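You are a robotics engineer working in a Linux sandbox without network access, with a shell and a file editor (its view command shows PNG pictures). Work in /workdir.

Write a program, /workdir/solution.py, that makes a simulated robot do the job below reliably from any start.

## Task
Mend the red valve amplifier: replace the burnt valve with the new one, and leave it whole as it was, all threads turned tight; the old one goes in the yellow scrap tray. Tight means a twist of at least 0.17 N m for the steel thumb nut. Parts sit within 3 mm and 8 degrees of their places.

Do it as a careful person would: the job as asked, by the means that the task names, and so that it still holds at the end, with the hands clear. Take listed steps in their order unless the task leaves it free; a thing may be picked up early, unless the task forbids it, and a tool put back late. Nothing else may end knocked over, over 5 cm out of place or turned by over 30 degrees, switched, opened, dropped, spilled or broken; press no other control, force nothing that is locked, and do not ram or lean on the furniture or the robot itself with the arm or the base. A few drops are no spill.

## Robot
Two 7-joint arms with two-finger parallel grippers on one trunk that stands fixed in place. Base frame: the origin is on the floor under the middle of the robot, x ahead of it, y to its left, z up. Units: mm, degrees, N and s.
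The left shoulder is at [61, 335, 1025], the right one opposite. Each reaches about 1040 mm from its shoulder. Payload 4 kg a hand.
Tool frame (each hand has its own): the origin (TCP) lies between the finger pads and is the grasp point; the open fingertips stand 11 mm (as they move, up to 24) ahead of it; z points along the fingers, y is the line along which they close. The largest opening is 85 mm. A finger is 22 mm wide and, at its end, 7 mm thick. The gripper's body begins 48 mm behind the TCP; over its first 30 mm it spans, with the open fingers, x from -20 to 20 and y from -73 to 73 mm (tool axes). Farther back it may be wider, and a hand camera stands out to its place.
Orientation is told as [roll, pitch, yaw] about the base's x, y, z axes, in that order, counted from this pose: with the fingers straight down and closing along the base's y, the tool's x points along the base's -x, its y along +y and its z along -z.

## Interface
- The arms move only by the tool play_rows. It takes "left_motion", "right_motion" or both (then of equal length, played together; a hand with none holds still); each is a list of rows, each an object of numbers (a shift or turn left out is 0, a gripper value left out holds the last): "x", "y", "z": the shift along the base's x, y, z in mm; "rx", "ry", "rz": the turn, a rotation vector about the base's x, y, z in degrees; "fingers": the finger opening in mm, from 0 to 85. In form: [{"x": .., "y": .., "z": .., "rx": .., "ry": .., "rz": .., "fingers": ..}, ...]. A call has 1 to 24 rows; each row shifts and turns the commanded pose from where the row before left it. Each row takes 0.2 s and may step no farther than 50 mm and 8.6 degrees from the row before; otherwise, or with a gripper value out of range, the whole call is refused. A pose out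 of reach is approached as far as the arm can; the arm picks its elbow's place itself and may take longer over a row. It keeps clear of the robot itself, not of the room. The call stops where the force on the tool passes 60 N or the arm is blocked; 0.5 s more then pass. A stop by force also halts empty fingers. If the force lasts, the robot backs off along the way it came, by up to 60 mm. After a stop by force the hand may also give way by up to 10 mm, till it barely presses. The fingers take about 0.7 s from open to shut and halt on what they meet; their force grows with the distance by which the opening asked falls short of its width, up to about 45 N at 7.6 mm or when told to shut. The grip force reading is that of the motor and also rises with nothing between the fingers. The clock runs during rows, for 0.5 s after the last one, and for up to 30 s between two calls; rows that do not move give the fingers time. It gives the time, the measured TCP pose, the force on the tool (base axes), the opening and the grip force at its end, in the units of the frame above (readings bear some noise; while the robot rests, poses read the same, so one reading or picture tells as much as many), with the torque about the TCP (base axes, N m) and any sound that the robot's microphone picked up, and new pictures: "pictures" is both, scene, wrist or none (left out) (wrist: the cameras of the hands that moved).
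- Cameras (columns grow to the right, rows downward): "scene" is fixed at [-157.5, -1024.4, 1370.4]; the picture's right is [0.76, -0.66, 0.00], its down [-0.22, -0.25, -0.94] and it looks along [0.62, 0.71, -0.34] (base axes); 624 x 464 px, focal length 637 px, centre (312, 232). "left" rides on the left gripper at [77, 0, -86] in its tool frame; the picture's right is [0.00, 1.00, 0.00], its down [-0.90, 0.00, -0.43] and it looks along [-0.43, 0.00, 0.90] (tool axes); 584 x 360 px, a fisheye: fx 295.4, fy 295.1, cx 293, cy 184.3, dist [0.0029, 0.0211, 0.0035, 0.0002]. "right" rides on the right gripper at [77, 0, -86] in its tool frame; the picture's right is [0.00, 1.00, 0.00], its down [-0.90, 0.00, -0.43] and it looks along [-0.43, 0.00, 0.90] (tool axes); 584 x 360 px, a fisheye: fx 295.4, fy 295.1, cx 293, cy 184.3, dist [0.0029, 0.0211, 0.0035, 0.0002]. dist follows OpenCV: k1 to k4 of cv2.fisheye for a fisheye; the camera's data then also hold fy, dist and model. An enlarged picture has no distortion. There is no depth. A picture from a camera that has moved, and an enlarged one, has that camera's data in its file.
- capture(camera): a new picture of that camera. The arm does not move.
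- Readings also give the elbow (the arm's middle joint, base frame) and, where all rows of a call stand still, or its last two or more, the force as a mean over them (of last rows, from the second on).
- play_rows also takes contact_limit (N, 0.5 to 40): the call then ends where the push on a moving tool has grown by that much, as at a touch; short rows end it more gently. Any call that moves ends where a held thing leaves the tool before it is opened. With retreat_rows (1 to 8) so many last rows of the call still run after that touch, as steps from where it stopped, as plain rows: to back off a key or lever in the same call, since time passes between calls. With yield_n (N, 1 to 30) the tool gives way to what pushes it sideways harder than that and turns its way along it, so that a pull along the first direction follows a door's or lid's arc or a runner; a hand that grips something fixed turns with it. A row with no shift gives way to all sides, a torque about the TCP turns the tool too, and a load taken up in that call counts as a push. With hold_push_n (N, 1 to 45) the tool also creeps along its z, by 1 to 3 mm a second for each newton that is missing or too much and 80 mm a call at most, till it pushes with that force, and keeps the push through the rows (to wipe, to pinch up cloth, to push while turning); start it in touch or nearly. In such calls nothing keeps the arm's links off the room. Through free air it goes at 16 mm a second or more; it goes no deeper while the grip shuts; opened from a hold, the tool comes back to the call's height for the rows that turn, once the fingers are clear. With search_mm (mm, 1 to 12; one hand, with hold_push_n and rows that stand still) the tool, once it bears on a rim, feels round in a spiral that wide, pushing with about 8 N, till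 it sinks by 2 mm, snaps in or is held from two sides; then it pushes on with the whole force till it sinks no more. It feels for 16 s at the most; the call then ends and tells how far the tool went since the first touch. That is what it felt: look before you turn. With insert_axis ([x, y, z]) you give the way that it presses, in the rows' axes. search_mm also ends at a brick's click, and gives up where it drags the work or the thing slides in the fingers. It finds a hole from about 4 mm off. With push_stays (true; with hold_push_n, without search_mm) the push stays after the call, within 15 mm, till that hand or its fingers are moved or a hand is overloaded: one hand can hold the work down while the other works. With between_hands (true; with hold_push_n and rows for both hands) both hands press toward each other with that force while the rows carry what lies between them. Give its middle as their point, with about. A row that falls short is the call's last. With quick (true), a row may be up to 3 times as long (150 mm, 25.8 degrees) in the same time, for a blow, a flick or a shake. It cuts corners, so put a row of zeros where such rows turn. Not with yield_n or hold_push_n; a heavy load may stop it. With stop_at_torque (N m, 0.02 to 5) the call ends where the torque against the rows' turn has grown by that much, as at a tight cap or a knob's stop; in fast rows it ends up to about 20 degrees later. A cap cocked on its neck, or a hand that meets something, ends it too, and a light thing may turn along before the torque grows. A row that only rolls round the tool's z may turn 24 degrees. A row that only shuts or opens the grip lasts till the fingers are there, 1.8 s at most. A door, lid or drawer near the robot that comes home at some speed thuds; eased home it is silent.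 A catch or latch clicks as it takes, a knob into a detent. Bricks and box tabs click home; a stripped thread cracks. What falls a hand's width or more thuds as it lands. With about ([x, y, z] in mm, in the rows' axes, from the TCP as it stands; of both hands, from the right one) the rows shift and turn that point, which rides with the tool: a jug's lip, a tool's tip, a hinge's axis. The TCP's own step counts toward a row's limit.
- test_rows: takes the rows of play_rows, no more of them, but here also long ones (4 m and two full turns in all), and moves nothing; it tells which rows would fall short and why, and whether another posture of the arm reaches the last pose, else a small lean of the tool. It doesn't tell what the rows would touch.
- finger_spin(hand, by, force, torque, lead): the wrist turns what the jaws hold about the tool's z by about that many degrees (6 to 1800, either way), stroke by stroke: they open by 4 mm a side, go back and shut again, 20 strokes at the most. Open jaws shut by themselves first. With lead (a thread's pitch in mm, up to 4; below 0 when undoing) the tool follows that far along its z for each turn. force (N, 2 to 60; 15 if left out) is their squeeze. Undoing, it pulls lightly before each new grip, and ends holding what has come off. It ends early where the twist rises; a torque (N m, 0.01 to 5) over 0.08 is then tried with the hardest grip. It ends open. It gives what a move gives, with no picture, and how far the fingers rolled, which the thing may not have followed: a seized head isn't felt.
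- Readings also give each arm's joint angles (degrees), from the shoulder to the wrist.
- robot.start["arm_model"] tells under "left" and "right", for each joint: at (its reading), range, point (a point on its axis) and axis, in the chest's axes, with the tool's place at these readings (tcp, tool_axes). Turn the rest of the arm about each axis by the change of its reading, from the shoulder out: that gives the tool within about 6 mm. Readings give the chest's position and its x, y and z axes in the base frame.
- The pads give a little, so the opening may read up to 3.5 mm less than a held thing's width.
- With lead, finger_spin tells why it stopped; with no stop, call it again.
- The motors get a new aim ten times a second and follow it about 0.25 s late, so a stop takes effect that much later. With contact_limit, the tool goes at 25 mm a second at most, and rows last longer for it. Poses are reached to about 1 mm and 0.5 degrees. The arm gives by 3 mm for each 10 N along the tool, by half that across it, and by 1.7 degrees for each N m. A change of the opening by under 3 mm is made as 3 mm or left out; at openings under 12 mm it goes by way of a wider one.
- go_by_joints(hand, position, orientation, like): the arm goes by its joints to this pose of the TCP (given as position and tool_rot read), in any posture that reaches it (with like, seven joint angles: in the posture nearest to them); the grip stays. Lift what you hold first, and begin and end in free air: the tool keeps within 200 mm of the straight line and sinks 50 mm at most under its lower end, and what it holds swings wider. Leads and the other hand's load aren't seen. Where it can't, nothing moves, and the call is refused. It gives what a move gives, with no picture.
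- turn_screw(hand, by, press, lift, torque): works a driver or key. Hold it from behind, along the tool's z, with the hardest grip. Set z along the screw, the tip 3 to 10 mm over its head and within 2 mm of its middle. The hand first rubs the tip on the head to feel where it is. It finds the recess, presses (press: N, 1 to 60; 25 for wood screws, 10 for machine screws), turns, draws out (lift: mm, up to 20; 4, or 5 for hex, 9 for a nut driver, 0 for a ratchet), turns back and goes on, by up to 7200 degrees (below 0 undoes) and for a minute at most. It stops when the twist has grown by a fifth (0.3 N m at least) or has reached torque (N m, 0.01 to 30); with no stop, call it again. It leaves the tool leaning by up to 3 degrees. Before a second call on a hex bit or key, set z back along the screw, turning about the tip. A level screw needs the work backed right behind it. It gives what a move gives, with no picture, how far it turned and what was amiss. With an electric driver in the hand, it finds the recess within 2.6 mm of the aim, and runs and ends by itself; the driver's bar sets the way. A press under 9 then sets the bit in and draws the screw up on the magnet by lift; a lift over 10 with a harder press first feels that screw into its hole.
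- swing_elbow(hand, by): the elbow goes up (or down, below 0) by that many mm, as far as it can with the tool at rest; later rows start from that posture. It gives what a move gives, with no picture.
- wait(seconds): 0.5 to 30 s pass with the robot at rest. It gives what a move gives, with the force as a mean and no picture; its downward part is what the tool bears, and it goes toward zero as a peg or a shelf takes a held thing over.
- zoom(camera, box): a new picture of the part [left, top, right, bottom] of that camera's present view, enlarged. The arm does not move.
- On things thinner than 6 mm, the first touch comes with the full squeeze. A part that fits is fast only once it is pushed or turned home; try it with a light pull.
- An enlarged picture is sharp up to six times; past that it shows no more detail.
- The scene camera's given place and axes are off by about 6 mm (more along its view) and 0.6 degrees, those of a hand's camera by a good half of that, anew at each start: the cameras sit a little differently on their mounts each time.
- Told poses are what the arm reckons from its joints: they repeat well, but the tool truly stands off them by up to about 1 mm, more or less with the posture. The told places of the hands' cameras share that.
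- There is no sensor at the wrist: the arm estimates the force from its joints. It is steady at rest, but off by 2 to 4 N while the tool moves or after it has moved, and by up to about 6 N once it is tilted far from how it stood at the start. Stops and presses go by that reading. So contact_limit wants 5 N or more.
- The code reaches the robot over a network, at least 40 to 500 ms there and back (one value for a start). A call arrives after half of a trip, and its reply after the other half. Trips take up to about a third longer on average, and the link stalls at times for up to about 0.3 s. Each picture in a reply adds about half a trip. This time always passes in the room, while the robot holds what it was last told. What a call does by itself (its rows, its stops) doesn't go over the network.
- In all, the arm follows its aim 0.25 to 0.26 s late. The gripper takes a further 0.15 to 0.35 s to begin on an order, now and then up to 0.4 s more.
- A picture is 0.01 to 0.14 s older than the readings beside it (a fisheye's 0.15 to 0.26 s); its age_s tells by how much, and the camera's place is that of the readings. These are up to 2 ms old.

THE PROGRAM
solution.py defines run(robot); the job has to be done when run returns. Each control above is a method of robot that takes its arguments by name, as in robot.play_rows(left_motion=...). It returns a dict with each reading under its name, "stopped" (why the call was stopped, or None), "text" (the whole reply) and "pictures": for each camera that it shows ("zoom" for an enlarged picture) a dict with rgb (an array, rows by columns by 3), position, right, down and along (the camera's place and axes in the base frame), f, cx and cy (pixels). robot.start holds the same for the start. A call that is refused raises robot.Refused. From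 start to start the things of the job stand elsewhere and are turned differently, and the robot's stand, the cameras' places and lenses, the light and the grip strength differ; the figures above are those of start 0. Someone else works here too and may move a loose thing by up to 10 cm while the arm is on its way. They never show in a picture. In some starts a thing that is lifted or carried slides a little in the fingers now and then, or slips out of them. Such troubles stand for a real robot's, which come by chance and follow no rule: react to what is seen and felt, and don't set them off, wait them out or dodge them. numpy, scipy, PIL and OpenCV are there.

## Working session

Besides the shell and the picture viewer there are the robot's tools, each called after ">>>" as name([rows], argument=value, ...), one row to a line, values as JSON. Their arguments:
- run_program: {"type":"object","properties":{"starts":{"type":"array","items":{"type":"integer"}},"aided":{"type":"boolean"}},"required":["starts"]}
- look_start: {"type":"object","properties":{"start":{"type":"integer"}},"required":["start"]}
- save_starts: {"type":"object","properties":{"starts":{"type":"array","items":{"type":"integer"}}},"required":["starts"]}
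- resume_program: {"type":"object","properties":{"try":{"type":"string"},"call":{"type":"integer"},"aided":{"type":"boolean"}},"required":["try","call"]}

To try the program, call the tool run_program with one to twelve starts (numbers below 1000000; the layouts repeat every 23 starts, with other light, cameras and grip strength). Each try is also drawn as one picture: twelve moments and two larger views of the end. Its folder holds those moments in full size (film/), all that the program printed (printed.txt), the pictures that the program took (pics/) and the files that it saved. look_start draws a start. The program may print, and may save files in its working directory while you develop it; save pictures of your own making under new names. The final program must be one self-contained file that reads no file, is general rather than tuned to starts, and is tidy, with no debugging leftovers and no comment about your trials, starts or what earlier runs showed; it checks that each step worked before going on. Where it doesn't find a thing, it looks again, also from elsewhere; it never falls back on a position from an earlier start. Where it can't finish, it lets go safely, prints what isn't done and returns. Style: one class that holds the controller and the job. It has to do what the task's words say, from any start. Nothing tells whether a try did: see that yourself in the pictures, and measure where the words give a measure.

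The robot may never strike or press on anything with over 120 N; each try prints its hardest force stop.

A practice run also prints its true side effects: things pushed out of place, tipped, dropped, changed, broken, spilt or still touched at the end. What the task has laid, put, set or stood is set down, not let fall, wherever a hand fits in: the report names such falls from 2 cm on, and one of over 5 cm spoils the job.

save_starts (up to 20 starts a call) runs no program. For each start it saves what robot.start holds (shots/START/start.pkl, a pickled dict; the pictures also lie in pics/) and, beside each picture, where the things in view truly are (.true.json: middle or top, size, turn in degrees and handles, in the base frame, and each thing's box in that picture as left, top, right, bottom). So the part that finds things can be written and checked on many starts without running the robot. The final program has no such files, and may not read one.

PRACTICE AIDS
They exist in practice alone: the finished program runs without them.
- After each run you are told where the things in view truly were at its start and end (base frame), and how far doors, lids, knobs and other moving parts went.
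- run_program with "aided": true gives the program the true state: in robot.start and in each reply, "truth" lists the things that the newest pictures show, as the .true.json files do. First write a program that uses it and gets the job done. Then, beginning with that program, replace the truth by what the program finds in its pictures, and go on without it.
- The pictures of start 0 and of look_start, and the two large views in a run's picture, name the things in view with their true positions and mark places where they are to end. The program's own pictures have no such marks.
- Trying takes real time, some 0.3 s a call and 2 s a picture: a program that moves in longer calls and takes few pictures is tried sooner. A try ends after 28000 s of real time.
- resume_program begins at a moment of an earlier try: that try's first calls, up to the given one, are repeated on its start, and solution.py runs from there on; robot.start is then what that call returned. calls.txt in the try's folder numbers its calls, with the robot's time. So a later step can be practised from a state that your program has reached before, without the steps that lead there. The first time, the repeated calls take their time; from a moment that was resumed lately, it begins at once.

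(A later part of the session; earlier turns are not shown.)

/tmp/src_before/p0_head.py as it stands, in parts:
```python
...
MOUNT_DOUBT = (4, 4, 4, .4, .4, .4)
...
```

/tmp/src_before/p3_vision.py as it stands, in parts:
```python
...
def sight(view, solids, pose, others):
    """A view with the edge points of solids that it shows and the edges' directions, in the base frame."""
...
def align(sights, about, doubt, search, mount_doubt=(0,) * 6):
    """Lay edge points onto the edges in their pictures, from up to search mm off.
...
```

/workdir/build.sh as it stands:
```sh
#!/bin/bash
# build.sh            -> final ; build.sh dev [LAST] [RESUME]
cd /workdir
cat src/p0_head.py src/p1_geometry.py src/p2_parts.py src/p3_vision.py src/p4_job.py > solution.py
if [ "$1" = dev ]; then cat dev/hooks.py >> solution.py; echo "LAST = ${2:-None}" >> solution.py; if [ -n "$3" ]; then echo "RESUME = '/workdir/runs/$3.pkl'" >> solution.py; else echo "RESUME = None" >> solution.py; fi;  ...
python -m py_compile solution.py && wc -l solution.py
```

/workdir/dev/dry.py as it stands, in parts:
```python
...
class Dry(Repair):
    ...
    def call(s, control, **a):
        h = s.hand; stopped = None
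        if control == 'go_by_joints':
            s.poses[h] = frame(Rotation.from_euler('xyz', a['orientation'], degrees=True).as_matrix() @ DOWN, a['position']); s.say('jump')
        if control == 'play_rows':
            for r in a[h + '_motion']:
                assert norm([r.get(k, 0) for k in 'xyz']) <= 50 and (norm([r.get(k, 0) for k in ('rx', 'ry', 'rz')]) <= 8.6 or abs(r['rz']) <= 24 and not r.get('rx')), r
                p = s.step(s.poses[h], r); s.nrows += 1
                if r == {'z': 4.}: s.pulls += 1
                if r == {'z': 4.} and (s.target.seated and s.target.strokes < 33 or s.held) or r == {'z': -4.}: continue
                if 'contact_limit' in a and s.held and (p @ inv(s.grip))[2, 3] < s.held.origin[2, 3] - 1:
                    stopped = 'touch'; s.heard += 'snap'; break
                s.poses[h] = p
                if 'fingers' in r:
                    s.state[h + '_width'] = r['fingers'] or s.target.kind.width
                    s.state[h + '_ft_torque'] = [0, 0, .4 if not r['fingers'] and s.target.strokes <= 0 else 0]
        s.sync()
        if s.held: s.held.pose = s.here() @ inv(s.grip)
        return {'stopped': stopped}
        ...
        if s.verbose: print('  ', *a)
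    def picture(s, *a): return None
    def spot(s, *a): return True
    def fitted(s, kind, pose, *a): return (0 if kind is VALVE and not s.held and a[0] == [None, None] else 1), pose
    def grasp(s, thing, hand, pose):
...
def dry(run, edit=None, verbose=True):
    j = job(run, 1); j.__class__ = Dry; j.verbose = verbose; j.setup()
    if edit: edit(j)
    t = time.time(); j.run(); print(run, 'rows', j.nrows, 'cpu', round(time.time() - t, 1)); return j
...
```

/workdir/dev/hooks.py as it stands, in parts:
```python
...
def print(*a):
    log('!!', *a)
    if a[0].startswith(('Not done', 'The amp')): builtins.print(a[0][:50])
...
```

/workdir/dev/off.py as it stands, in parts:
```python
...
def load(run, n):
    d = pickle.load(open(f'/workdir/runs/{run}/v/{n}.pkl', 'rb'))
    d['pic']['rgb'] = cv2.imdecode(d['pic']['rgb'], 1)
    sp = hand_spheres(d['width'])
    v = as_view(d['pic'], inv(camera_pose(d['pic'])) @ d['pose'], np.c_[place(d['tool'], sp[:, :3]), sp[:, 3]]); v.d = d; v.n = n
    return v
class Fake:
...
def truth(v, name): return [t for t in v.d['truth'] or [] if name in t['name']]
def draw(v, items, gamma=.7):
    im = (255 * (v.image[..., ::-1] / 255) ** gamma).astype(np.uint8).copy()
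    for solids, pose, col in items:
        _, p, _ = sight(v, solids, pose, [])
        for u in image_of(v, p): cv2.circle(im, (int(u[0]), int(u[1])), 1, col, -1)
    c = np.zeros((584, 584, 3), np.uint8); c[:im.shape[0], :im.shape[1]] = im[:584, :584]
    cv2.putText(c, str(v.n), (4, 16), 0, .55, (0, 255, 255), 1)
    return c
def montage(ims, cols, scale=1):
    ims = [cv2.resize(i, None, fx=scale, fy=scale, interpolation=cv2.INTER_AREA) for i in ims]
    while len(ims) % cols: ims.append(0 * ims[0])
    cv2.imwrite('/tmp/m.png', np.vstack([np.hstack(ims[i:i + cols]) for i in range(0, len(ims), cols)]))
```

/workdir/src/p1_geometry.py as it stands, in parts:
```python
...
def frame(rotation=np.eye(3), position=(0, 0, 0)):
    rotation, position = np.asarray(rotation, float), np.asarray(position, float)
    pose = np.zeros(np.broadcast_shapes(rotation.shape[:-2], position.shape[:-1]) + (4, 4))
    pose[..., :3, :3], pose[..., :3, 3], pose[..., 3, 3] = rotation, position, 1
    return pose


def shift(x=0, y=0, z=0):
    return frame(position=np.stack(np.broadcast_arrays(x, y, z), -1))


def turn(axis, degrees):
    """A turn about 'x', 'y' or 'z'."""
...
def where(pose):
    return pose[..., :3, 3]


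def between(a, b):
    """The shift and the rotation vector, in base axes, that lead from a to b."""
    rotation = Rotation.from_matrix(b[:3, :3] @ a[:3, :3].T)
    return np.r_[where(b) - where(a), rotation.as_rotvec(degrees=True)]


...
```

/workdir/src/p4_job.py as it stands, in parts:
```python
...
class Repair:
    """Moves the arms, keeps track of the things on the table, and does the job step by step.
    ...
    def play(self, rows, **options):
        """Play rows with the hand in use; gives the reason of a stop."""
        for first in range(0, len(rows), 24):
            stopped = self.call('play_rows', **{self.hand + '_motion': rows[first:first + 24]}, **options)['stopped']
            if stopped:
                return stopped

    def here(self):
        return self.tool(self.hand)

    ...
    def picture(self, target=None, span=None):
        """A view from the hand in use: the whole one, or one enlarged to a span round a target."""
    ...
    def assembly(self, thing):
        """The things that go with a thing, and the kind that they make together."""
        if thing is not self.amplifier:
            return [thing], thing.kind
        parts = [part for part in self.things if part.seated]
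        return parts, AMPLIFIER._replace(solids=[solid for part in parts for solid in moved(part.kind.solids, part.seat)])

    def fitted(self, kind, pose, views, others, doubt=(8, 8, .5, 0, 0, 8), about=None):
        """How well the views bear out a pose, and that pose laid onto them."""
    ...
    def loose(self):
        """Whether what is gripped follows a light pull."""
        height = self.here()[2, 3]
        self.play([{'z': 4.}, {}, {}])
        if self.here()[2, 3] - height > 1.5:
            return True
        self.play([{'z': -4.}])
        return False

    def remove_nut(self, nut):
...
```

```bash
cd /workdir && python - <<'E'
s=open('src/p4_job.py').read()
a='''        if self.here()[2, 3] - height > 1.5:
            return True
        self.play([{'z': -4.}])
        return False
'''
b='''        followed = self.here()[2, 3] - height > 1.5
        self.play([{'z': -4.}, {}])
        return followed
'''
assert a in s
open('src/p4_job.py','w').write(s.replace(a,b))
s=open('dev/dry.py').read()
s=s.replace("def picture(s, *a): return None","def picture(s, *a): return SimpleNamespace(pose=np.eye(4))").replace("a[0] == [None, None]","len(a[0]) == 2")
s=s.replace("if r == {'z': 4.} and (s.target.seated and s.target.strokes < 33 or s.held) or r == {'z': -4.}: continue","if r in ({'z': 4.}, {'z': -4.}) and (s.target.seated and s.target.strokes < 33 or s.held): continue")
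open('dev/dry.py','w').write(s)
E
./build.sh dev && time python dev/dry.py 022_start10 022_start16 022_start1 022_start17 2>&1 | cut -c1-160
```

```text
1420 solution.py
/workdir/solution.py:599: UserWarning: Gimbal lock detected. Setting third angle to zero since it is not possible to uniquely determine all angles.
  stopped = self.call('play_rows', **{self.hand + '_motion': rows[first:first + 24]}, **options)['stopped']
   take right thumb nut right [ 432.85 -445.1   828.73] lean 0 ease 72.0
   put right thumb nut [ 494.15 -666.26  756.23] lean 0 ease 76.0
   take left thumb nut right [ 632.89 -291.84  828.73] lean 0 ease 97.0
   put left thumb nut [ 704.15 -561.26  756.23] lean 0 ease 44.0
   take guard right [ 532.87 -368.47  872.73] lean 0 ease 97.0
   put guard [ 389.15 -911.26  798.23] lean 0 ease 56.0
   take burnt valve right [ 491.04 -409.25  849.23] lean 60 ease 85.0
   put burnt valve [ 900.96 -426.33  769.59] lean 30 ease 39.0
   take valve holder right [ 324.74 -610.15  778.63] lean 0 ease 45.0
   put valve holder [ 298.76 -595.15  768.13] lean 0 ease 28.0
   take new valve right [ 366.63 -645.63  775.82] lean 45 ease 107.0
   put new valve [ 496.35 -396.45  834.73] lean 45 ease 28.0
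   take guard right [ 389.15 -911.26  826.23] lean 0 ease 56.0
   put guard [ 532.87 -368.47  844.11] lean 0 ease 97.0
   take right thumb nut right [ 494.15 -666.26  774.23] lean 0 ease 76.0
   take left thumb nut right [ 704.15 -561.26  774.23] lean 0 ease 44.0
The amplifier is mended.
022_start10 rows 2770 cpu 3.1
   take right thumb nut right [ 638.84 -227.03  830.21] lean 0 ease 98.0
   put right thumb nut [ 676.36 -522.17  757.71] lean 0 ease 34.0
   take left thumb nut left [695.68  18.48 830.21] lean 0 ease 12.0
   put left thumb nut [571.36 142.83 757.71] lean 0 ease 52.0
   take guard right [ 667.03 -105.29  874.08] lean 15 ease 98.0
   put guard [ 676.36 -662.17  799.71] lean 15 ease 57.0
   take burnt valve left [ 643.63 -153.13  850.71] lean 60 ease 35.0
   put burnt valve [852.89 167.32 770.37] lean 30 ease 43.0
   take new valve right [ 581.23 -420.41  776.91] lean 45 ease 61.0
   put new valve [ 656.88 -149.09  836.21] lean 45 ease 41.0
   take guard right [ 675.46 -662.69  827.58] lean 15 ease 57.0
   put guard [ 667.26 -104.28  845.6 ] lean 15 ease 99.0
   take right thumb nut right [ 676.36 -522.17  775.71] lean 0 ease 34.0
   take left thumb nut left [571.36 142.83 775.71] lean 0 ease 52.0
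The amplifier is mended.
022_start16 rows 2730 cpu 1.6
   take right thumb nut right [663.82 -80.71 828.76] lean 0 ease 62.0
   put right thumb nut [ 741.15 -364.    756.26] lean 0 ease 42.0
   take left thumb nut left [658.5  171.23 828.76] lean 0 ease 95.0
   put left thumb nut [741.15 266.   756.26] lean 0 ease 38.0
   take guard right [661.2   43.26 872.22] lean 30 ease 72.0
   put guard [ 741.15 -504.    798.26] lean 30 ease 84.0
   take burnt valve left [650.82  -0.97 852.57] lean 45 ease 36.0
   put burnt valve [940.53 254.24 769.48] lean 45 ease 45.0
   take valve holder right [ 653.57 -242.83  778.86] lean 0 ease 95.0
   put valve holder [ 638.57 -268.81  768.36] lean 0 ease 94.0
   take new valve right [ 688.76 -200.13  780.78] lean 0 ease 80.0
   put new valve [662.13  -0.73 834.76] lean 90 ease 26.0
   take guard right [ 739.42 -505.    825.72] lean 30 ease 84.0
   put guard [661.16  45.26 844.14] lean 30 ease 72.0
   take right thumb nut right [ 741.15 -364.    774.26] lean 0 ease 42.0
   take left thumb nut left [741.15 266.   774.26] lean 0 ease 38.0
The amplifier is mended.
022_start1 rows 2825 cpu 1.6
   take right thumb nut right [ 643.11 -242.48  829.58] lean 0 ease 80.0
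   put right thumb nut [ 594.24 -487.18  757.08] lean 0 ease 37.0
   take left thumb nut left [596.57   5.18 829.58] lean 0 ease 91.0
   put left thumb nut [559.24 142.82 757.08] lean 0 ease 91.0
   take guard right [ 620.03 -119.67  873.44] lean 15 ease 77.0
   put guard [ 699.24 -592.18  799.08] lean 15 ease 56.0
   take burnt valve left [ 614.72 -166.42  850.08] lean 60 ease 33.0
   put burnt valve [869.73 197.01 770.24] lean 30 ease 52.0
   take valve holder right [ 620.51 -347.2   778.96] lean 0 ease 93.0
   put valve holder [ 590.51 -347.2   768.46] lean 0 ease 92.0
   take new valve right [ 666.58 -373.88  776.47] lean 45 ease 42.0
   put new valve [ 628.34 -163.86  835.58] lean 45 ease 54.0
   take guard right [ 698.51 -592.92  826.94] lean 15 ease 56.0
   put guard [ 619.84 -118.65  844.96] lean 15 ease 77.0
   take right thumb nut right [ 594.24 -487.18  775.08] lean 0 ease 37.0
   take left thumb nut left [559.24 142.82 775.08] lean 0 ease 91.0
The amplifier is mended.
022_start17 rows 2822 cpu 2.1
real	0m8.883s
user	0m8.823s
sys	0m0.229s
```

>>> run_program(starts=[64,46,48,49,51,54,57,59,61,65,66,68], aided=true)

```text
start 64: the program ran to its end; ended at 1315 s after 595 calls; force stops 0; side effects: none; picture: runs/025_start64/film.png
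truly, at the start (base frame, mm): red valve amplifier middle [482.0, -395.0, 799.0], turned -145.0 degrees; black valve guard middle [465.0, -371.0, 840.0], turned -145.0 degrees; small valve middle [514.0, -337.0, 828.0], turned -145.0 degrees; small valve middle [481.0, -360.0, 828.0], turned -145.0 degrees; new valve middle [302.0, -655.0, 766.0], turned 140.0 degrees; steel thumb nut middle [568.0, -299.0, 807.0], turned -145.0 degrees; steel thumb nut middle [361.0, -443.0, 807.0], turned -145.0 degrees; burnt valve middle [427.0, -398.0, 837.0], turned -145.0 degrees; yellow scrap tray top [780.0, -400.0, 754.0], turned -136.0 degrees; wooden valve holder middle [351.0, -586.0, 762.0], turned -165.0 degrees
truly, at the end (base frame, mm): red valve amplifier middle [481.0, -395.0, 799.0], turned -145.0 degrees; black valve guard middle [465.0, -371.0, 840.0], turned -145.0 degrees; small valve middle [514.0, -337.0, 828.0], turned -145.0 degrees; small valve middle [481.0, -360.0, 828.0], turned -145.0 degrees; new valve middle [427.0, -397.0, 837.0], turned 155.0 degrees; steel thumb nut middle [568.0, -299.0, 807.0], turned 178.0 degrees; steel thumb nut middle [361.0, -444.0, 807.0], turned 178.0 degrees; burnt valve middle [779.0, -398.0, 770.0], turned -169.0 degrees; yellow scrap tray top [780.0, -400.0, 754.0], turned -136.0 degrees; wooden valve holder middle [351.0, -586.0, 762.0], turned -165.0 degrees; yellow scrap tray middle [780.0, -400.0, 765.0], turned -136.0 degrees; blue cloth middle [762.0, -182.0, 771.0], its own corners [[669.0, -116.0, 751.0], [756.0, -176.0, 751.0], [902.0, -219.0, 752.0], [706.0, -185.0, 754.0]], 18% lying open
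The amplifier is mended.

start 46: the program ran to its end; ended at 1345 s after 604 calls; force stops 0; side effects: none; picture: runs/025_start46/film.png
truly, at the start (base frame, mm): red valve amplifier middle [650.0, -24.0, 799.0], turned -92.0 degrees; black valve guard middle [620.0, -23.0, 840.0], turned -92.0 degrees; small valve middle [622.0, 37.0, 828.0], turned -92.0 degrees; small valve middle [621.0, -3.0, 828.0], turned -92.0 degrees; new valve middle [769.0, -408.0, 766.0], turned -32.0 degrees; steel thumb nut middle [625.0, 103.0, 807.0], turned -92.0 degrees; steel thumb nut middle [616.0, -149.0, 807.0], turned -92.0 degrees; burnt valve middle [619.0, -69.0, 837.0], turned -92.0 degrees; yellow scrap tray top [930.0, 194.0, 754.0], turned -111.0 degrees; wooden valve holder middle [699.0, -344.0, 762.0], turned -97.0 degrees
truly, at the end (base frame, mm): red valve amplifier middle [650.0, -24.0, 799.0], turned -92.0 degrees; black valve guard middle [621.0, -22.0, 840.0], turned -92.0 degrees; small valve middle [622.0, 37.0, 828.0], turned -92.0 degrees; small valve middle [621.0, -3.0, 828.0], turned -92.0 degrees; new valve middle [620.0, -69.0, 837.0], turned 4.0 degrees; steel thumb nut middle [625.0, 103.0, 807.0], turned -124.0 degrees; steel thumb nut middle [616.0, -149.0, 807.0], turned -123.0 degrees; burnt valve middle [928.0, 190.0, 770.0], turned 49.0 degrees; yellow scrap tray top [930.0, 194.0, 754.0], turned -111.0 degrees; wooden valve holder middle [699.0, -344.0, 762.0], turned -97.0 degrees; blue cloth middle [718.0, 260.0, 771.0], its own corners [[605.0, 240.0, 751.0], [709.0, 260.0, 751.0], [843.0, 333.0, 752.0], [680.0, 218.0, 754.0]], 18% lying open
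The amplifier is mended.

start 48: the program ran to its end; ended at 1557 s after 655 calls; force stops 0; side effects: none; picture: runs/025_start48/film.png
truly, at the start (base frame, mm): red valve amplifier middle [654.0, 31.0, 799.0], turned -87.0 degrees; black valve guard middle [625.0, 30.0, 840.0], turned -87.0 degrees; small valve middle [622.0, 90.0, 828.0], turned -87.0 degrees; small valve middle [624.0, 50.0, 828.0], turned -87.0 degrees; new valve middle [730.0, -263.0, 766.0], turned -10.0 degrees; steel thumb nut middle [619.0, 156.0, 807.0], turned -87.0 degrees; steel thumb nut middle [631.0, -96.0, 807.0], turned -87.0 degrees; burnt valve middle [627.0, -16.0, 837.0], turned -87.0 degrees; yellow scrap tray top [851.0, 248.0, 754.0], turned -91.0 degrees; wooden valve holder middle [646.0, -280.0, 762.0], turned -110.0 degrees
truly, at the end (base frame, mm): red valve amplifier middle [654.0, 31.0, 799.0], turned -87.0 degrees; black valve guard middle [625.0, 31.0, 840.0], turned -87.0 degrees; new valve middle [627.0, -16.0, 837.0], turned 39.0 degrees; steel thumb nut middle [619.0, 156.0, 807.0], turned -120.0 degrees; steel thumb nut middle [630.0, -96.0, 807.0], turned 18.0 degrees; burnt valve middle [849.0, 246.0, 770.0], turned 40.0 degrees; yellow scrap tray top [851.0, 248.0, 754.0], turned -91.0 degrees; blue cloth middle [668.0, 360.0, 771.0], its own corners [[555.0, 340.0, 751.0], [659.0, 360.0, 751.0], [793.0, 433.0, 752.0], [630.0, 318.0, 754.0]], 18% lying open; wooden valve holder middle [646.0, -280.0, 762.0], turned -110.0 degrees
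The amplifier is mended.

start 49: the program ran to its end; ended at 3503 s after 1550 calls; force stops 0; side effects: none; picture: runs/025_start49/film.png
truly, at the start (base frame, mm): red valve amplifier middle [627.0, 31.0, 799.0], turned -105.0 degrees; black valve guard middle [599.0, 38.0, 840.0], turned -105.0 degrees; small valve middle [614.0, 96.0, 828.0], turned -105.0 degrees; small valve middle [604.0, 58.0, 828.0], turned -105.0 degrees; new valve middle [713.0, -328.0, 766.0], turned -173.0 degrees; steel thumb nut middle [631.0, 160.0, 807.0], turned -105.0 degrees; steel thumb nut middle [566.0, -83.0, 807.0], turned -105.0 degrees; burnt valve middle [587.0, -6.0, 837.0], turned -105.0 degrees; yellow scrap tray top [871.0, 199.0, 754.0], turned -85.0 degrees; blue cloth middle [668.0, 310.0, 771.0], its own corners [[555.0, 290.0, 751.0], [659.0, 310.0, 751.0], [793.0, 383.0, 752.0], [630.0, 268.0, 754.0]], 18% lying open; wooden valve holder middle [622.0, -283.0, 762.0], turned -85.0 degrees
truly, at the end (base frame, mm): red valve amplifier middle [627.0, 31.0, 799.0], turned -105.0 degrees; black valve guard middle [598.0, 39.0, 840.0], turned -105.0 degrees; small valve middle [614.0, 96.0, 828.0], turned -105.0 degrees; small valve middle [604.0, 58.0, 828.0], turned -105.0 degrees; new valve middle [586.0, -6.0, 837.0], turned -12.0 degrees; steel thumb nut middle [538.0, 218.0, 758.0], turned -66.0 degrees; steel thumb nut middle [565.0, -83.0, 807.0], turned -75.0 degrees; burnt valve middle [868.0, 198.0, 770.0], turned 57.0 degrees; yellow scrap tray top [871.0, 199.0, 754.0], turned -85.0 degrees; blue cloth middle [668.0, 310.0, 771.0], its own corners [[555.0, 290.0, 751.0], [659.0, 310.0, 751.0], [793.0, 383.0, 752.0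], [630.0, 268.0, 754.0]], 18% lying open; wooden valve holder middle [622.0, -283.0, 762.0], turned -85.0 degrees
Not done: screw the right thumb nut tight; screw t

start 51: the program ran to its end; ended at 1387 s after 587 calls; force stops 0; side effects: none; picture: runs/025_start51/film.png
truly, at the start (base frame, mm): red valve amplifier middle [682.0, 28.0, 799.0], turned -88.0 degrees; black valve guard middle [653.0, 27.0, 840.0], turned -88.0 degrees; small valve middle [650.0, 86.0, 828.0], turned -88.0 degrees; small valve middle [652.0, 47.0, 828.0], turned -88.0 degrees; new valve middle [672.0, -320.0, 766.0], turned -154.0 degrees; steel thumb nut middle [648.0, 152.0, 807.0], turned -88.0 degrees; steel thumb nut middle [658.0, -99.0, 807.0], turned -88.0 degrees; burnt valve middle [655.0, -19.0, 837.0], turned -88.0 degrees; yellow scrap tray top [929.0, 211.0, 754.0], turned -102.0 degrees
truly, at the end (base frame, mm): red valve amplifier middle [682.0, 28.0, 799.0], turned -88.0 degrees; black valve guard middle [653.0, 27.0, 840.0], turned -88.0 degrees; small valve middle [650.0, 87.0, 828.0], turned -88.0 degrees; small valve middle [652.0, 47.0, 828.0], turned -88.0 degrees; new valve middle [655.0, -19.0, 837.0], turned 27.0 degrees; steel thumb nut middle [648.0, 152.0, 807.0], turned -120.0 degrees; steel thumb nut middle [658.0, -99.0, 807.0], turned -121.0 degrees; burnt valve middle [927.0, 208.0, 770.0], turned 48.0 degrees; yellow scrap tray top [929.0, 211.0, 754.0], turned -102.0 degrees; blue cloth middle [718.0, 310.0, 771.0], its own corners [[605.0, 290.0, 751.0], [709.0, 310.0, 751.0], [843.0, 383.0, 752.0], [680.0, 268.0, 754.0]], 18% lying open; wooden valve holder middle [745.0, -295.0, 762.0], turned -62.0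 degrees
The amplifier is mended.

start 54: the program ran to its end; ended at 3148 s after 1527 calls; force stops 0; side effects: none; picture: runs/025_start54/film.png
truly, at the start (base frame, mm): red valve amplifier middle [671.0, -60.0, 799.0], turned -96.0 degrees; black valve guard middle [642.0, -57.0, 840.0], turned -96.0 degrees; small valve middle [647.0, 3.0, 828.0], turned -96.0 degrees; small valve middle [644.0, -37.0, 828.0], turned -96.0 degrees; new valve middle [753.0, -305.0, 765.0], turned 87.0 degrees; steel thumb nut middle [654.0, 68.0, 807.0], turned -96.0 degrees; steel thumb nut middle [629.0, -182.0, 807.0], turned -96.0 degrees; burnt valve middle [637.0, -103.0, 837.0], turned -96.0 degrees; yellow scrap tray top [883.0, 174.0, 754.0], turned -106.0 degrees; wooden valve holder middle [661.0, -302.0, 762.0], turned -89.0 degrees
truly, at the end (base frame, mm): red valve amplifier middle [671.0, -60.0, 799.0], turned -96.0 degrees; black valve guard middle [642.0, -57.0, 840.0], turned -96.0 degrees; small valve middle [647.0, 3.0, 828.0], turned -96.0 degrees; small valve middle [644.0, -37.0, 828.0], turned -96.0 degrees; new valve middle [753.0, -305.0, 765.0], turned 87.0 degrees; steel thumb nut middle [654.0, 68.0, 807.0], turned -96.0 degrees; steel thumb nut middle [629.0, -182.0, 807.0], turned -96.0 degrees; burnt valve middle [637.0, -103.0, 837.0], turned -96.0 degrees; yellow scrap tray top [883.0, 174.0, 754.0], turned -106.0 degrees; blue cloth middle [668.0, 310.0, 771.0], its own corners [[555.0, 290.0, 751.0], [659.0, 310.0, 751.0], [793.0, 383.0, 752.0], [630.0, 268.0, 754.0]], 18% lying open; wooden valve holder middle [661.0, -302.0, 762.0], turned -89.0 degrees
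Not done: look over the table; take off the right

start 57: the program ran to its end; ended at 2334 s after 1146 calls; force stops 0; side effects: none; picture: runs/025_start57/film.png
truly, at the start (base frame, mm): red valve amplifier middle [613.0, 23.0, 799.0], turned -106.0 degrees; black valve guard middle [585.0, 31.0, 840.0], turned -106.0 degrees; small valve middle [601.0, 89.0, 828.0], turned -106.0 degrees; small valve middle [590.0, 50.0, 828.0], turned -106.0 degrees; new valve middle [645.0, -327.0, 765.0], turned -96.0 degrees; steel thumb nut middle [619.0, 152.0, 807.0], turned -106.0 degrees; steel thumb nut middle [551.0, -90.0, 807.0], turned -106.0 degrees; burnt valve middle [573.0, -13.0, 837.0], turned -106.0 degrees; yellow scrap tray top [873.0, 196.0, 754.0], turned -81.0 degrees; wooden valve holder middle [650.0, -273.0, 762.0], turned -74.0 degrees
truly, at the end (base frame, mm): red valve amplifier middle [613.0, 23.0, 799.0], turned -106.0 degrees; black valve guard middle [586.0, 32.0, 840.0], turned -106.0 degrees; small valve middle [601.0, 89.0, 828.0], turned -106.0 degrees; small valve middle [590.0, 50.0, 828.0], turned -106.0 degrees; new valve middle [573.0, -13.0, 837.0], turned 149.0 degrees; steel thumb nut middle [619.0, 152.0, 807.0], turned -139.0 degrees; steel thumb nut middle [551.0, -90.0, 807.0], turned 86.0 degrees; burnt valve middle [872.0, 194.0, 770.0], turned 50.0 degrees; yellow scrap tray top [873.0, 196.0, 754.0], turned -81.0 degrees; blue cloth middle [668.0, 310.0, 771.0], its own corners [[555.0, 290.0, 751.0], [659.0, 310.0, 751.0], [793.0, 383.0, 752.0], [630.0, 268.0, 754.0]], 18% lying open; wooden valve holder middle [650.0, -243.0, 762.0], turned -74.0 degrees
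The amplifier is mended.

start 59: the program ran to its end; ended at 3215 s after 1614 calls; force stops 0; side effects: none; picture: runs/025_start59/film.png
truly, at the start (base frame, mm): red valve amplifier middle [608.0, 22.0, 799.0], turned -87.0 degrees; black valve guard middle [579.0, 20.0, 840.0], turned -87.0 degrees; small valve middle [576.0, 80.0, 828.0], turned -87.0 degrees; small valve middle [578.0, 40.0, 828.0], turned -87.0 degrees; new valve middle [671.0, -401.0, 766.0], turned -123.0 degrees; steel thumb nut middle [573.0, 146.0, 807.0], turned -87.0 degrees; steel thumb nut middle [585.0, -105.0, 807.0], turned -87.0 degrees; burnt valve middle [581.0, -25.0, 837.0], turned -87.0 degrees; yellow scrap tray top [879.0, 157.0, 754.0], turned -114.0 degrees; blue cloth middle [668.0, 260.0, 771.0], its own corners [[555.0, 240.0, 751.0], [659.0, 260.0, 751.0], [793.0, 333.0, 752.0], [630.0, 218.0, 754.0]], 18% lying open
truly, at the end (base frame, mm): red valve amplifier middle [608.0, 22.0, 799.0], turned -87.0 degrees; black valve guard middle [579.0, 20.0, 840.0], turned -87.0 degrees; small valve middle [576.0, 80.0, 828.0], turned -87.0 degrees; small valve middle [578.0, 40.0, 828.0], turned -87.0 degrees; new valve middle [671.0, -401.0, 766.0], turned -123.0 degrees; steel thumb nut middle [573.0, 146.0, 807.0], turned -87.0 degrees; steel thumb nut middle [585.0, -105.0, 807.0], turned -87.0 degrees; burnt valve middle [581.0, -25.0, 837.0], turned -87.0 degrees; yellow scrap tray top [879.0, 157.0, 754.0], turned -114.0 degrees; wooden valve holder middle [621.0, -373.0, 762.0], turned -84.0 degrees; blue cloth middle [668.0, 260.0, 771.0], its own corners [[555.0, 240.0, 751.0], [659.0, 260.0, 751.0], [793.0, 333.0, 752.0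], [630.0, 218.0, 754.0]], 18% lying open
Not done: look over the table; take off the right

start 61: the program ran to its end; ended at 1475 s after 656 calls; force stops 0; side effects: none; picture: runs/025_start61/film.png
truly, at the start (base frame, mm): red valve amplifier middle [581.0, 72.0, 799.0], turned -82.0 degrees; black valve guard middle [552.0, 68.0, 840.0], turned -82.0 degrees; small valve middle [544.0, 127.0, 828.0], turned -82.0 degrees; small valve middle [549.0, 88.0, 828.0], turned -82.0 degrees; new valve middle [671.0, -272.0, 766.0], turned -99.0 degrees; steel thumb nut middle [534.0, 193.0, 807.0], turned -82.0 degrees; steel thumb nut middle [570.0, -57.0, 807.0], turned -82.0 degrees; burnt valve middle [559.0, 22.0, 837.0], turned -82.0 degrees; yellow scrap tray top [831.0, 186.0, 754.0], turned -77.0 degrees; wooden valve holder middle [623.0, -259.0, 762.0], turned -85.0 degrees; blue cloth middle [668.0, 310.0, 771.0], its own corners [[555.0, 290.0, 751.0], [659.0, 310.0, 751.0], [793.0, 383.0, 752.0], [630.0, 268.0, 754.0]], 18% lying open
truly, at the end (base frame, mm): red valve amplifier middle [581.0, 72.0, 799.0], turned -82.0 degrees; black valve guard middle [552.0, 69.0, 840.0], turned -82.0 degrees; new valve middle [559.0, 22.0, 837.0], turned 179.0 degrees; steel thumb nut middle [534.0, 193.0, 807.0], turned 112.0 degrees; steel thumb nut middle [570.0, -57.0, 807.0], turned -113.0 degrees; burnt valve middle [832.0, 183.0, 770.0], turned 74.0 degrees; yellow scrap tray top [831.0, 186.0, 754.0], turned -77.0 degrees; blue cloth middle [668.0, 310.0, 771.0], its own corners [[555.0, 290.0, 751.0], [659.0, 310.0, 751.0], [793.0, 383.0, 752.0], [630.0, 268.0, 754.0]], 18% lying open; wooden valve holder middle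 [594.0, -260.0, 762.0], turned -85.0 degrees
The amplifier is mended.

start 65: the program ran to its end; ended at 1460 s after 692 calls; force stops 0; side effects: none; picture: runs/025_start65/film.png
truly, at the start (base frame, mm): red valve amplifier middle [657.0, 49.0, 799.0], turned -74.0 degrees; black valve guard middle [628.0, 40.0, 840.0], turned -74.0 degrees; small valve middle [612.0, 98.0, 828.0], turned -74.0 degrees; small valve middle [623.0, 60.0, 828.0], turned -74.0 degrees; new valve middle [688.0, -267.0, 766.0], turned -93.0 degrees; steel thumb nut middle [593.0, 161.0, 807.0], turned -74.0 degrees; steel thumb nut middle [663.0, -81.0, 807.0], turned -74.0 degrees; burnt valve middle [641.0, -4.0, 837.0], turned -74.0 degrees; yellow scrap tray top [918.0, 241.0, 754.0], turned -86.0 degrees
truly, at the end (base frame, mm): red valve amplifier middle [657.0, 49.0, 799.0], turned -74.0 degrees; black valve guard middle [629.0, 41.0, 840.0], turned -74.0 degrees; new valve middle [641.0, -4.0, 837.0], turned -46.0 degrees; steel thumb nut middle [593.0, 161.0, 807.0], turned -109.0 degrees; steel thumb nut middle [663.0, -81.0, 807.0], turned -114.0 degrees; burnt valve middle [917.0, 243.0, 769.0], turned 75.0 degrees; yellow scrap tray top [918.0, 241.0, 754.0], turned -86.0 degrees; blue cloth middle [718.0, 360.0, 771.0], its own corners [[605.0, 340.0, 751.0], [709.0, 360.0, 751.0], [843.0, 433.0, 752.0], [680.0, 318.0, 754.0]], 18% lying open; wooden valve holder middle [768.0, -276.0, 762.0], turned -79.0 degrees
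The amplifier is mended.

start 66: the program ran to its end; ended at 3527 s after 1550 calls; force stops 0; side effects: none; picture: runs/025_start66/film.png
truly, at the start (base frame, mm): red valve amplifier middle [626.0, 23.0, 799.0], turned -92.0 degrees; black valve guard middle [596.0, 24.0, 840.0], turned -92.0 degrees; small valve middle [599.0, 84.0, 828.0], turned -92.0 degrees; small valve middle [597.0, 44.0, 828.0], turned -92.0 degrees; new valve middle [580.0, -332.0, 766.0], turned -158.0 degrees; steel thumb nut middle [602.0, 150.0, 807.0], turned -92.0 degrees; steel thumb nut middle [591.0, -102.0, 807.0], turned -92.0 degrees; burnt valve middle [595.0, -22.0, 837.0], turned -92.0 degrees; yellow scrap tray top [846.0, 246.0, 754.0], turned -90.0 degrees; wooden valve holder middle [635.0, -261.0, 762.0], turned -68.0 degrees; blue cloth middle [668.0, 310.0, 771.0], its own corners [[555.0, 290.0, 751.0], [659.0, 310.0, 751.0], [793.0, 383.0, 752.0], [630.0, 268.0, 754.0]], 18% lying open
truly, at the end (base frame, mm): red valve amplifier middle [625.0, 23.0, 799.0], turned -92.0 degrees; black valve guard middle [595.0, 25.0, 840.0], turned -92.0 degrees; small valve middle [598.0, 84.0, 828.0], turned -92.0 degrees; small valve middle [597.0, 44.0, 828.0], turned -92.0 degrees; new valve middle [594.0, -22.0, 837.0], turned -80.0 degrees; steel thumb nut middle [601.0, 150.0, 807.0], turned -170.0 degrees; steel thumb nut middle [591.0, -102.0, 807.0], turned -138.0 degrees; burnt valve middle [846.0, 242.0, 770.0], turned 41.0 degrees; yellow scrap tray top [846.0, 246.0, 754.0], turned -90.0 degrees; blue cloth middle [668.0, 310.0, 771.0], its own corners [[555.0, 290.0, 751.0], [659.0, 310.0, 751.0], [793.0, 383.0, 752.0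], [630.0, 268.0, 754.0]], 18% lying open; wooden valve holder middle [635.0, -261.0, 762.0], turned -68.0 degrees
The amplifier is mended.

start 68: the program ran to its end; ended at 3628 s after 1578 calls; force stops 0; side effects: none; picture: runs/025_start68/film.png
truly, at the start (base frame, mm): red valve amplifier middle [630.0, 48.0, 799.0], turned -75.0 degrees; black valve guard middle [601.0, 40.0, 840.0], turned -75.0 degrees; small valve middle [586.0, 98.0, 828.0], turned -75.0 degrees; small valve middle [596.0, 60.0, 828.0], turned -75.0 degrees; new valve middle [684.0, -282.0, 766.0], turned -21.0 degrees; steel thumb nut middle [569.0, 162.0, 807.0], turned -75.0 degrees; steel thumb nut middle [634.0, -81.0, 807.0], turned -75.0 degrees; burnt valve middle [613.0, -4.0, 837.0], turned -75.0 degrees; yellow scrap tray top [872.0, 170.0, 754.0], turned -100.0 degrees; wooden valve holder middle [648.0, -319.0, 762.0], turned -116.0 degrees
truly, at the end (base frame, mm): red valve amplifier middle [630.0, 48.0, 799.0], turned -75.0 degrees; black valve guard middle [601.0, 40.0, 840.0], turned -75.0 degrees; small valve middle [586.0, 98.0, 828.0], turned -75.0 degrees; small valve middle [596.0, 60.0, 828.0], turned -75.0 degrees; new valve middle [684.0, -282.0, 766.0], turned -21.0 degrees; steel thumb nut middle [569.0, 162.0, 807.0], turned -75.0 degrees; steel thumb nut middle [634.0, -81.0, 807.0], turned -75.0 degrees; burnt valve middle [613.0, -4.0, 837.0], turned -75.0 degrees; yellow scrap tray top [872.0, 170.0, 754.0], turned -100.0 degrees; wooden valve holder middle [648.0, -319.0, 762.0], turned -116.0 degrees; blue cloth middle [668.0, 310.0, 771.0], its own corners [[555.0, 290.0, 751.0], [659.0, 310.0, 751.0], [793.0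, 383.0, 752.0], [630.0, 268.0, 754.0]], 18% lying open
Not done: look over the table; take off the right
```

```bash
cd /workdir; for k in 54 59 68; do echo "#### $k"; grep -v jump runs/025_start$k/log.txt | cut -c1-170 | head -9; grep '!!' runs/025_start$k/log.txt | cut -c1-80 | sort | uniq -c; done; for k in 64 46 48 49 51 57 61 65 66; do echo "#### $k"; grep '!!' runs/025_start$k/log.txt | cut -c1-100 | uniq -c; done
```

```text
#### 54
== survey [] t 0.0 cpu 0 wall 0
  spot amplifier r130 right views [0, 1] False [0.12, 0.44, 0.11, 0.12, 0.1] None cpu 4.4
  spot amplifier r130 right views [2, 3] False [0.14, 0.42, 0.09, 0.14, 0.1] None cpu 4.2
  spot amplifier r130 right views [4, 5] False [0.17, 0.14, 0.12, 0.12, 0.09] None cpu 3.8
  spot amplifier r130 right views [6, 7] False [0.17, 0.14, 0.18, 0.12, 0.16] None cpu 4.0
  spot amplifier r130 right views [8, 9] False [0.19, 0.09, 0.1, 0.12, 0.1] None cpu 4.0
  spot amplifier r130 left views [10, 11] False [0.11, 0.1, 0.07, 0.16, 0.1] None cpu 3.6
  spot amplifier r130 right views [12, 13] False [0.17, 0.16, 0.15, 0.11, 0.19] None cpu 4.2
  spot amplifier r130 right views [14, 15] False [0.07, 0.12, 0.1, 0.09, 0.1] None cpu 4.0
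      1 !! Not done: look over the table; take off the right thumb nut; take off the lef
      9 !! the amplifier is nowhere to be seen
#### 59
== survey [] t 0.0 cpu 0 wall 0
  spot amplifier r130 left views [0, 1] True [0.09, 0.17, 0.5, 0.2, 0.07] at [611.   18.8 800.4] err [ 3.  -3.2  1.4] yaw -87.4/-87.0 tilt 0.0/0 cpu 4.6
  spot amplifier r25 left views [2, 3] False [0.47, 0.4, 0.12, 0.08, 0.1, 0.07] at [611.   18.8 800.4] err [ 3.  -3.2  1.4] yaw -87.4/-87.0 tilt 0.0/0 cpu 4.1
  spot amplifier r130 left views [4, 5] False [0.12, 0.42, 0.16, 0.14, 0.15] None cpu 4.3
  spot amplifier r130 right views [6, 7] False [0.15, 0.17, 0.08, 0.09, 0.08] None cpu 3.9
  spot amplifier r130 left views [8, 9] False [0.14, 0.11, 0.1, 0.09, 0.16] None cpu 4.0
  spot amplifier r130 left views [10, 11] False [0.14, 0.12, 0.07, 0.05, 0.08] None cpu 4.1
  spot amplifier r130 left views [12, 13] False [0.08, 0.08, 0.1, 0.13, 0.11] None cpu 3.6
  spot amplifier r130 right views [14, 15] False [0.12, 0.13, 0.1, 0.16, 0.1] None cpu 4.1
      1 !! Not done: look over the table; take off the right thumb nut; take off the lef
      9 !! the amplifier is nowhere to be seen
#### 68
== survey [] t 0.0 cpu 0 wall 0
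  spot amplifier r130 left views [0, 1] False [0.43, 0.1, 0.11, 0.1, 0.11] None cpu 4.4
  spot amplifier r130 left views [2, 3] False [0.42, 0.21, 0.09, 0.09, 0.1] None cpu 4.1
  spot amplifier r130 right views [4, 5] False [0.08, 0.06, 0.1, 0.09, 0.08] None cpu 4.0
  spot amplifier r130 left views [6, 7] False [0.16, 0.11, 0.12, 0.12, 0.12] None cpu 4.0
  spot amplifier r130 left views [8, 9] False [0.06, 0.11, 0.08, 0.11, 0.08] None cpu 3.8
  spot amplifier r130 left views [10, 11] False [0.11, 0.05, 0.12, 0.15, 0.09] None cpu 3.9
  spot amplifier r130 right views [12, 13] False [0.14, 0.11, 0.13, 0.12, 0.14] None cpu 4.1
  spot amplifier r130 right views [14, 15] False [0.06, 0.08, 0.07, 0.06, 0.06] None cpu 3.8
      1 !! Not done: look over the table; take off the right thumb nut; take off the lef
      9 !! the amplifier is nowhere to be seen
#### 64
      1 !! the new valve seems to have been moved
      1 !! The amplifier is mended.
#### 46
      1 !! The amplifier is mended.
#### 48
      1 !! The amplifier is mended.
#### 49
      9 !! the right thumb nut does not get tight
      1 !! Not done: screw the right thumb nut tight; screw the left thumb nut tight
#### 51
      1 !! The amplifier is mended.
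#### 57
      2 !! the new valve is nowhere to be seen
      1 !! the right thumb nut seems to have been moved
      1 !! The amplifier is mended.
#### 61
      1 !! The amplifier is mended.
#### 65
      1 !! the new valve did not go home
      3 !! the right hand did not get there: None
      1 !! The amplifier is mended.
#### 66
      1 !! the right thumb nut slipped out of the fingers
      7 !! the left thumb nut does not get tight
      1 !! The amplifier is mended.
```

```bash
cd /workdir && cat > /tmp/a.py <<'E'
exec(open('/workdir/dev/off.py').read())
exec(open('/workdir/dev/fit.py').read().split('def pairs')[0].split('\n',2)[2]) if False else None
ims=[]
for k in 54,59,68:
    R=f'025_start{k}'
    j=Repair(Fake(k%23)); vs=[load(R,0),load(R,1)]
    g=truth(vs[0],'guard')[0]; pose=shift(*g['centre'][:2],796)@turn('z',g['yaw'])
    parts,kind=j.assembly(j.amplifier)
    s,p=j.fitted(kind,pose,vs,[])
    sights=[sight(v,kind.solids,p,[]) for v in vs]
    m,mo,sup=align(sights,shift(*where(p)),(8,8,.5,0,0,8),5,MOUNT_DOUBT)
    print(k,s,between(pose,p),sup,between(frame(),mo), vs[0].image.mean())
    ims+=[draw(v,[(kind.solids,p,(0,255,0))],.8) for v in vs]
montage(ims,3,.9)
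E
python /tmp/a.py
```

```text
54 0.4065403138378406 [-1.28  0.15  1.21  0.    0.    0.36] [0.83 0.87] [ 2.29 -1.21  7.1  -0.01 -0.01 -0.06] 66.275246
59 0.49959119865669294 [ 3.1  -2.48  1.39  0.    0.   -0.37] [0.85 0.82] [-1.64 -0.26  6.37 -0.1   0.21 -0.13] 64.87601
68 0.4606863114616721 [ 4.42 -5.05 -0.55  0.    0.   -0.32] [0.93 0.83] [ 0.36  1.03 -9.49  0.14 -0.11  0.09] 58.34127
```

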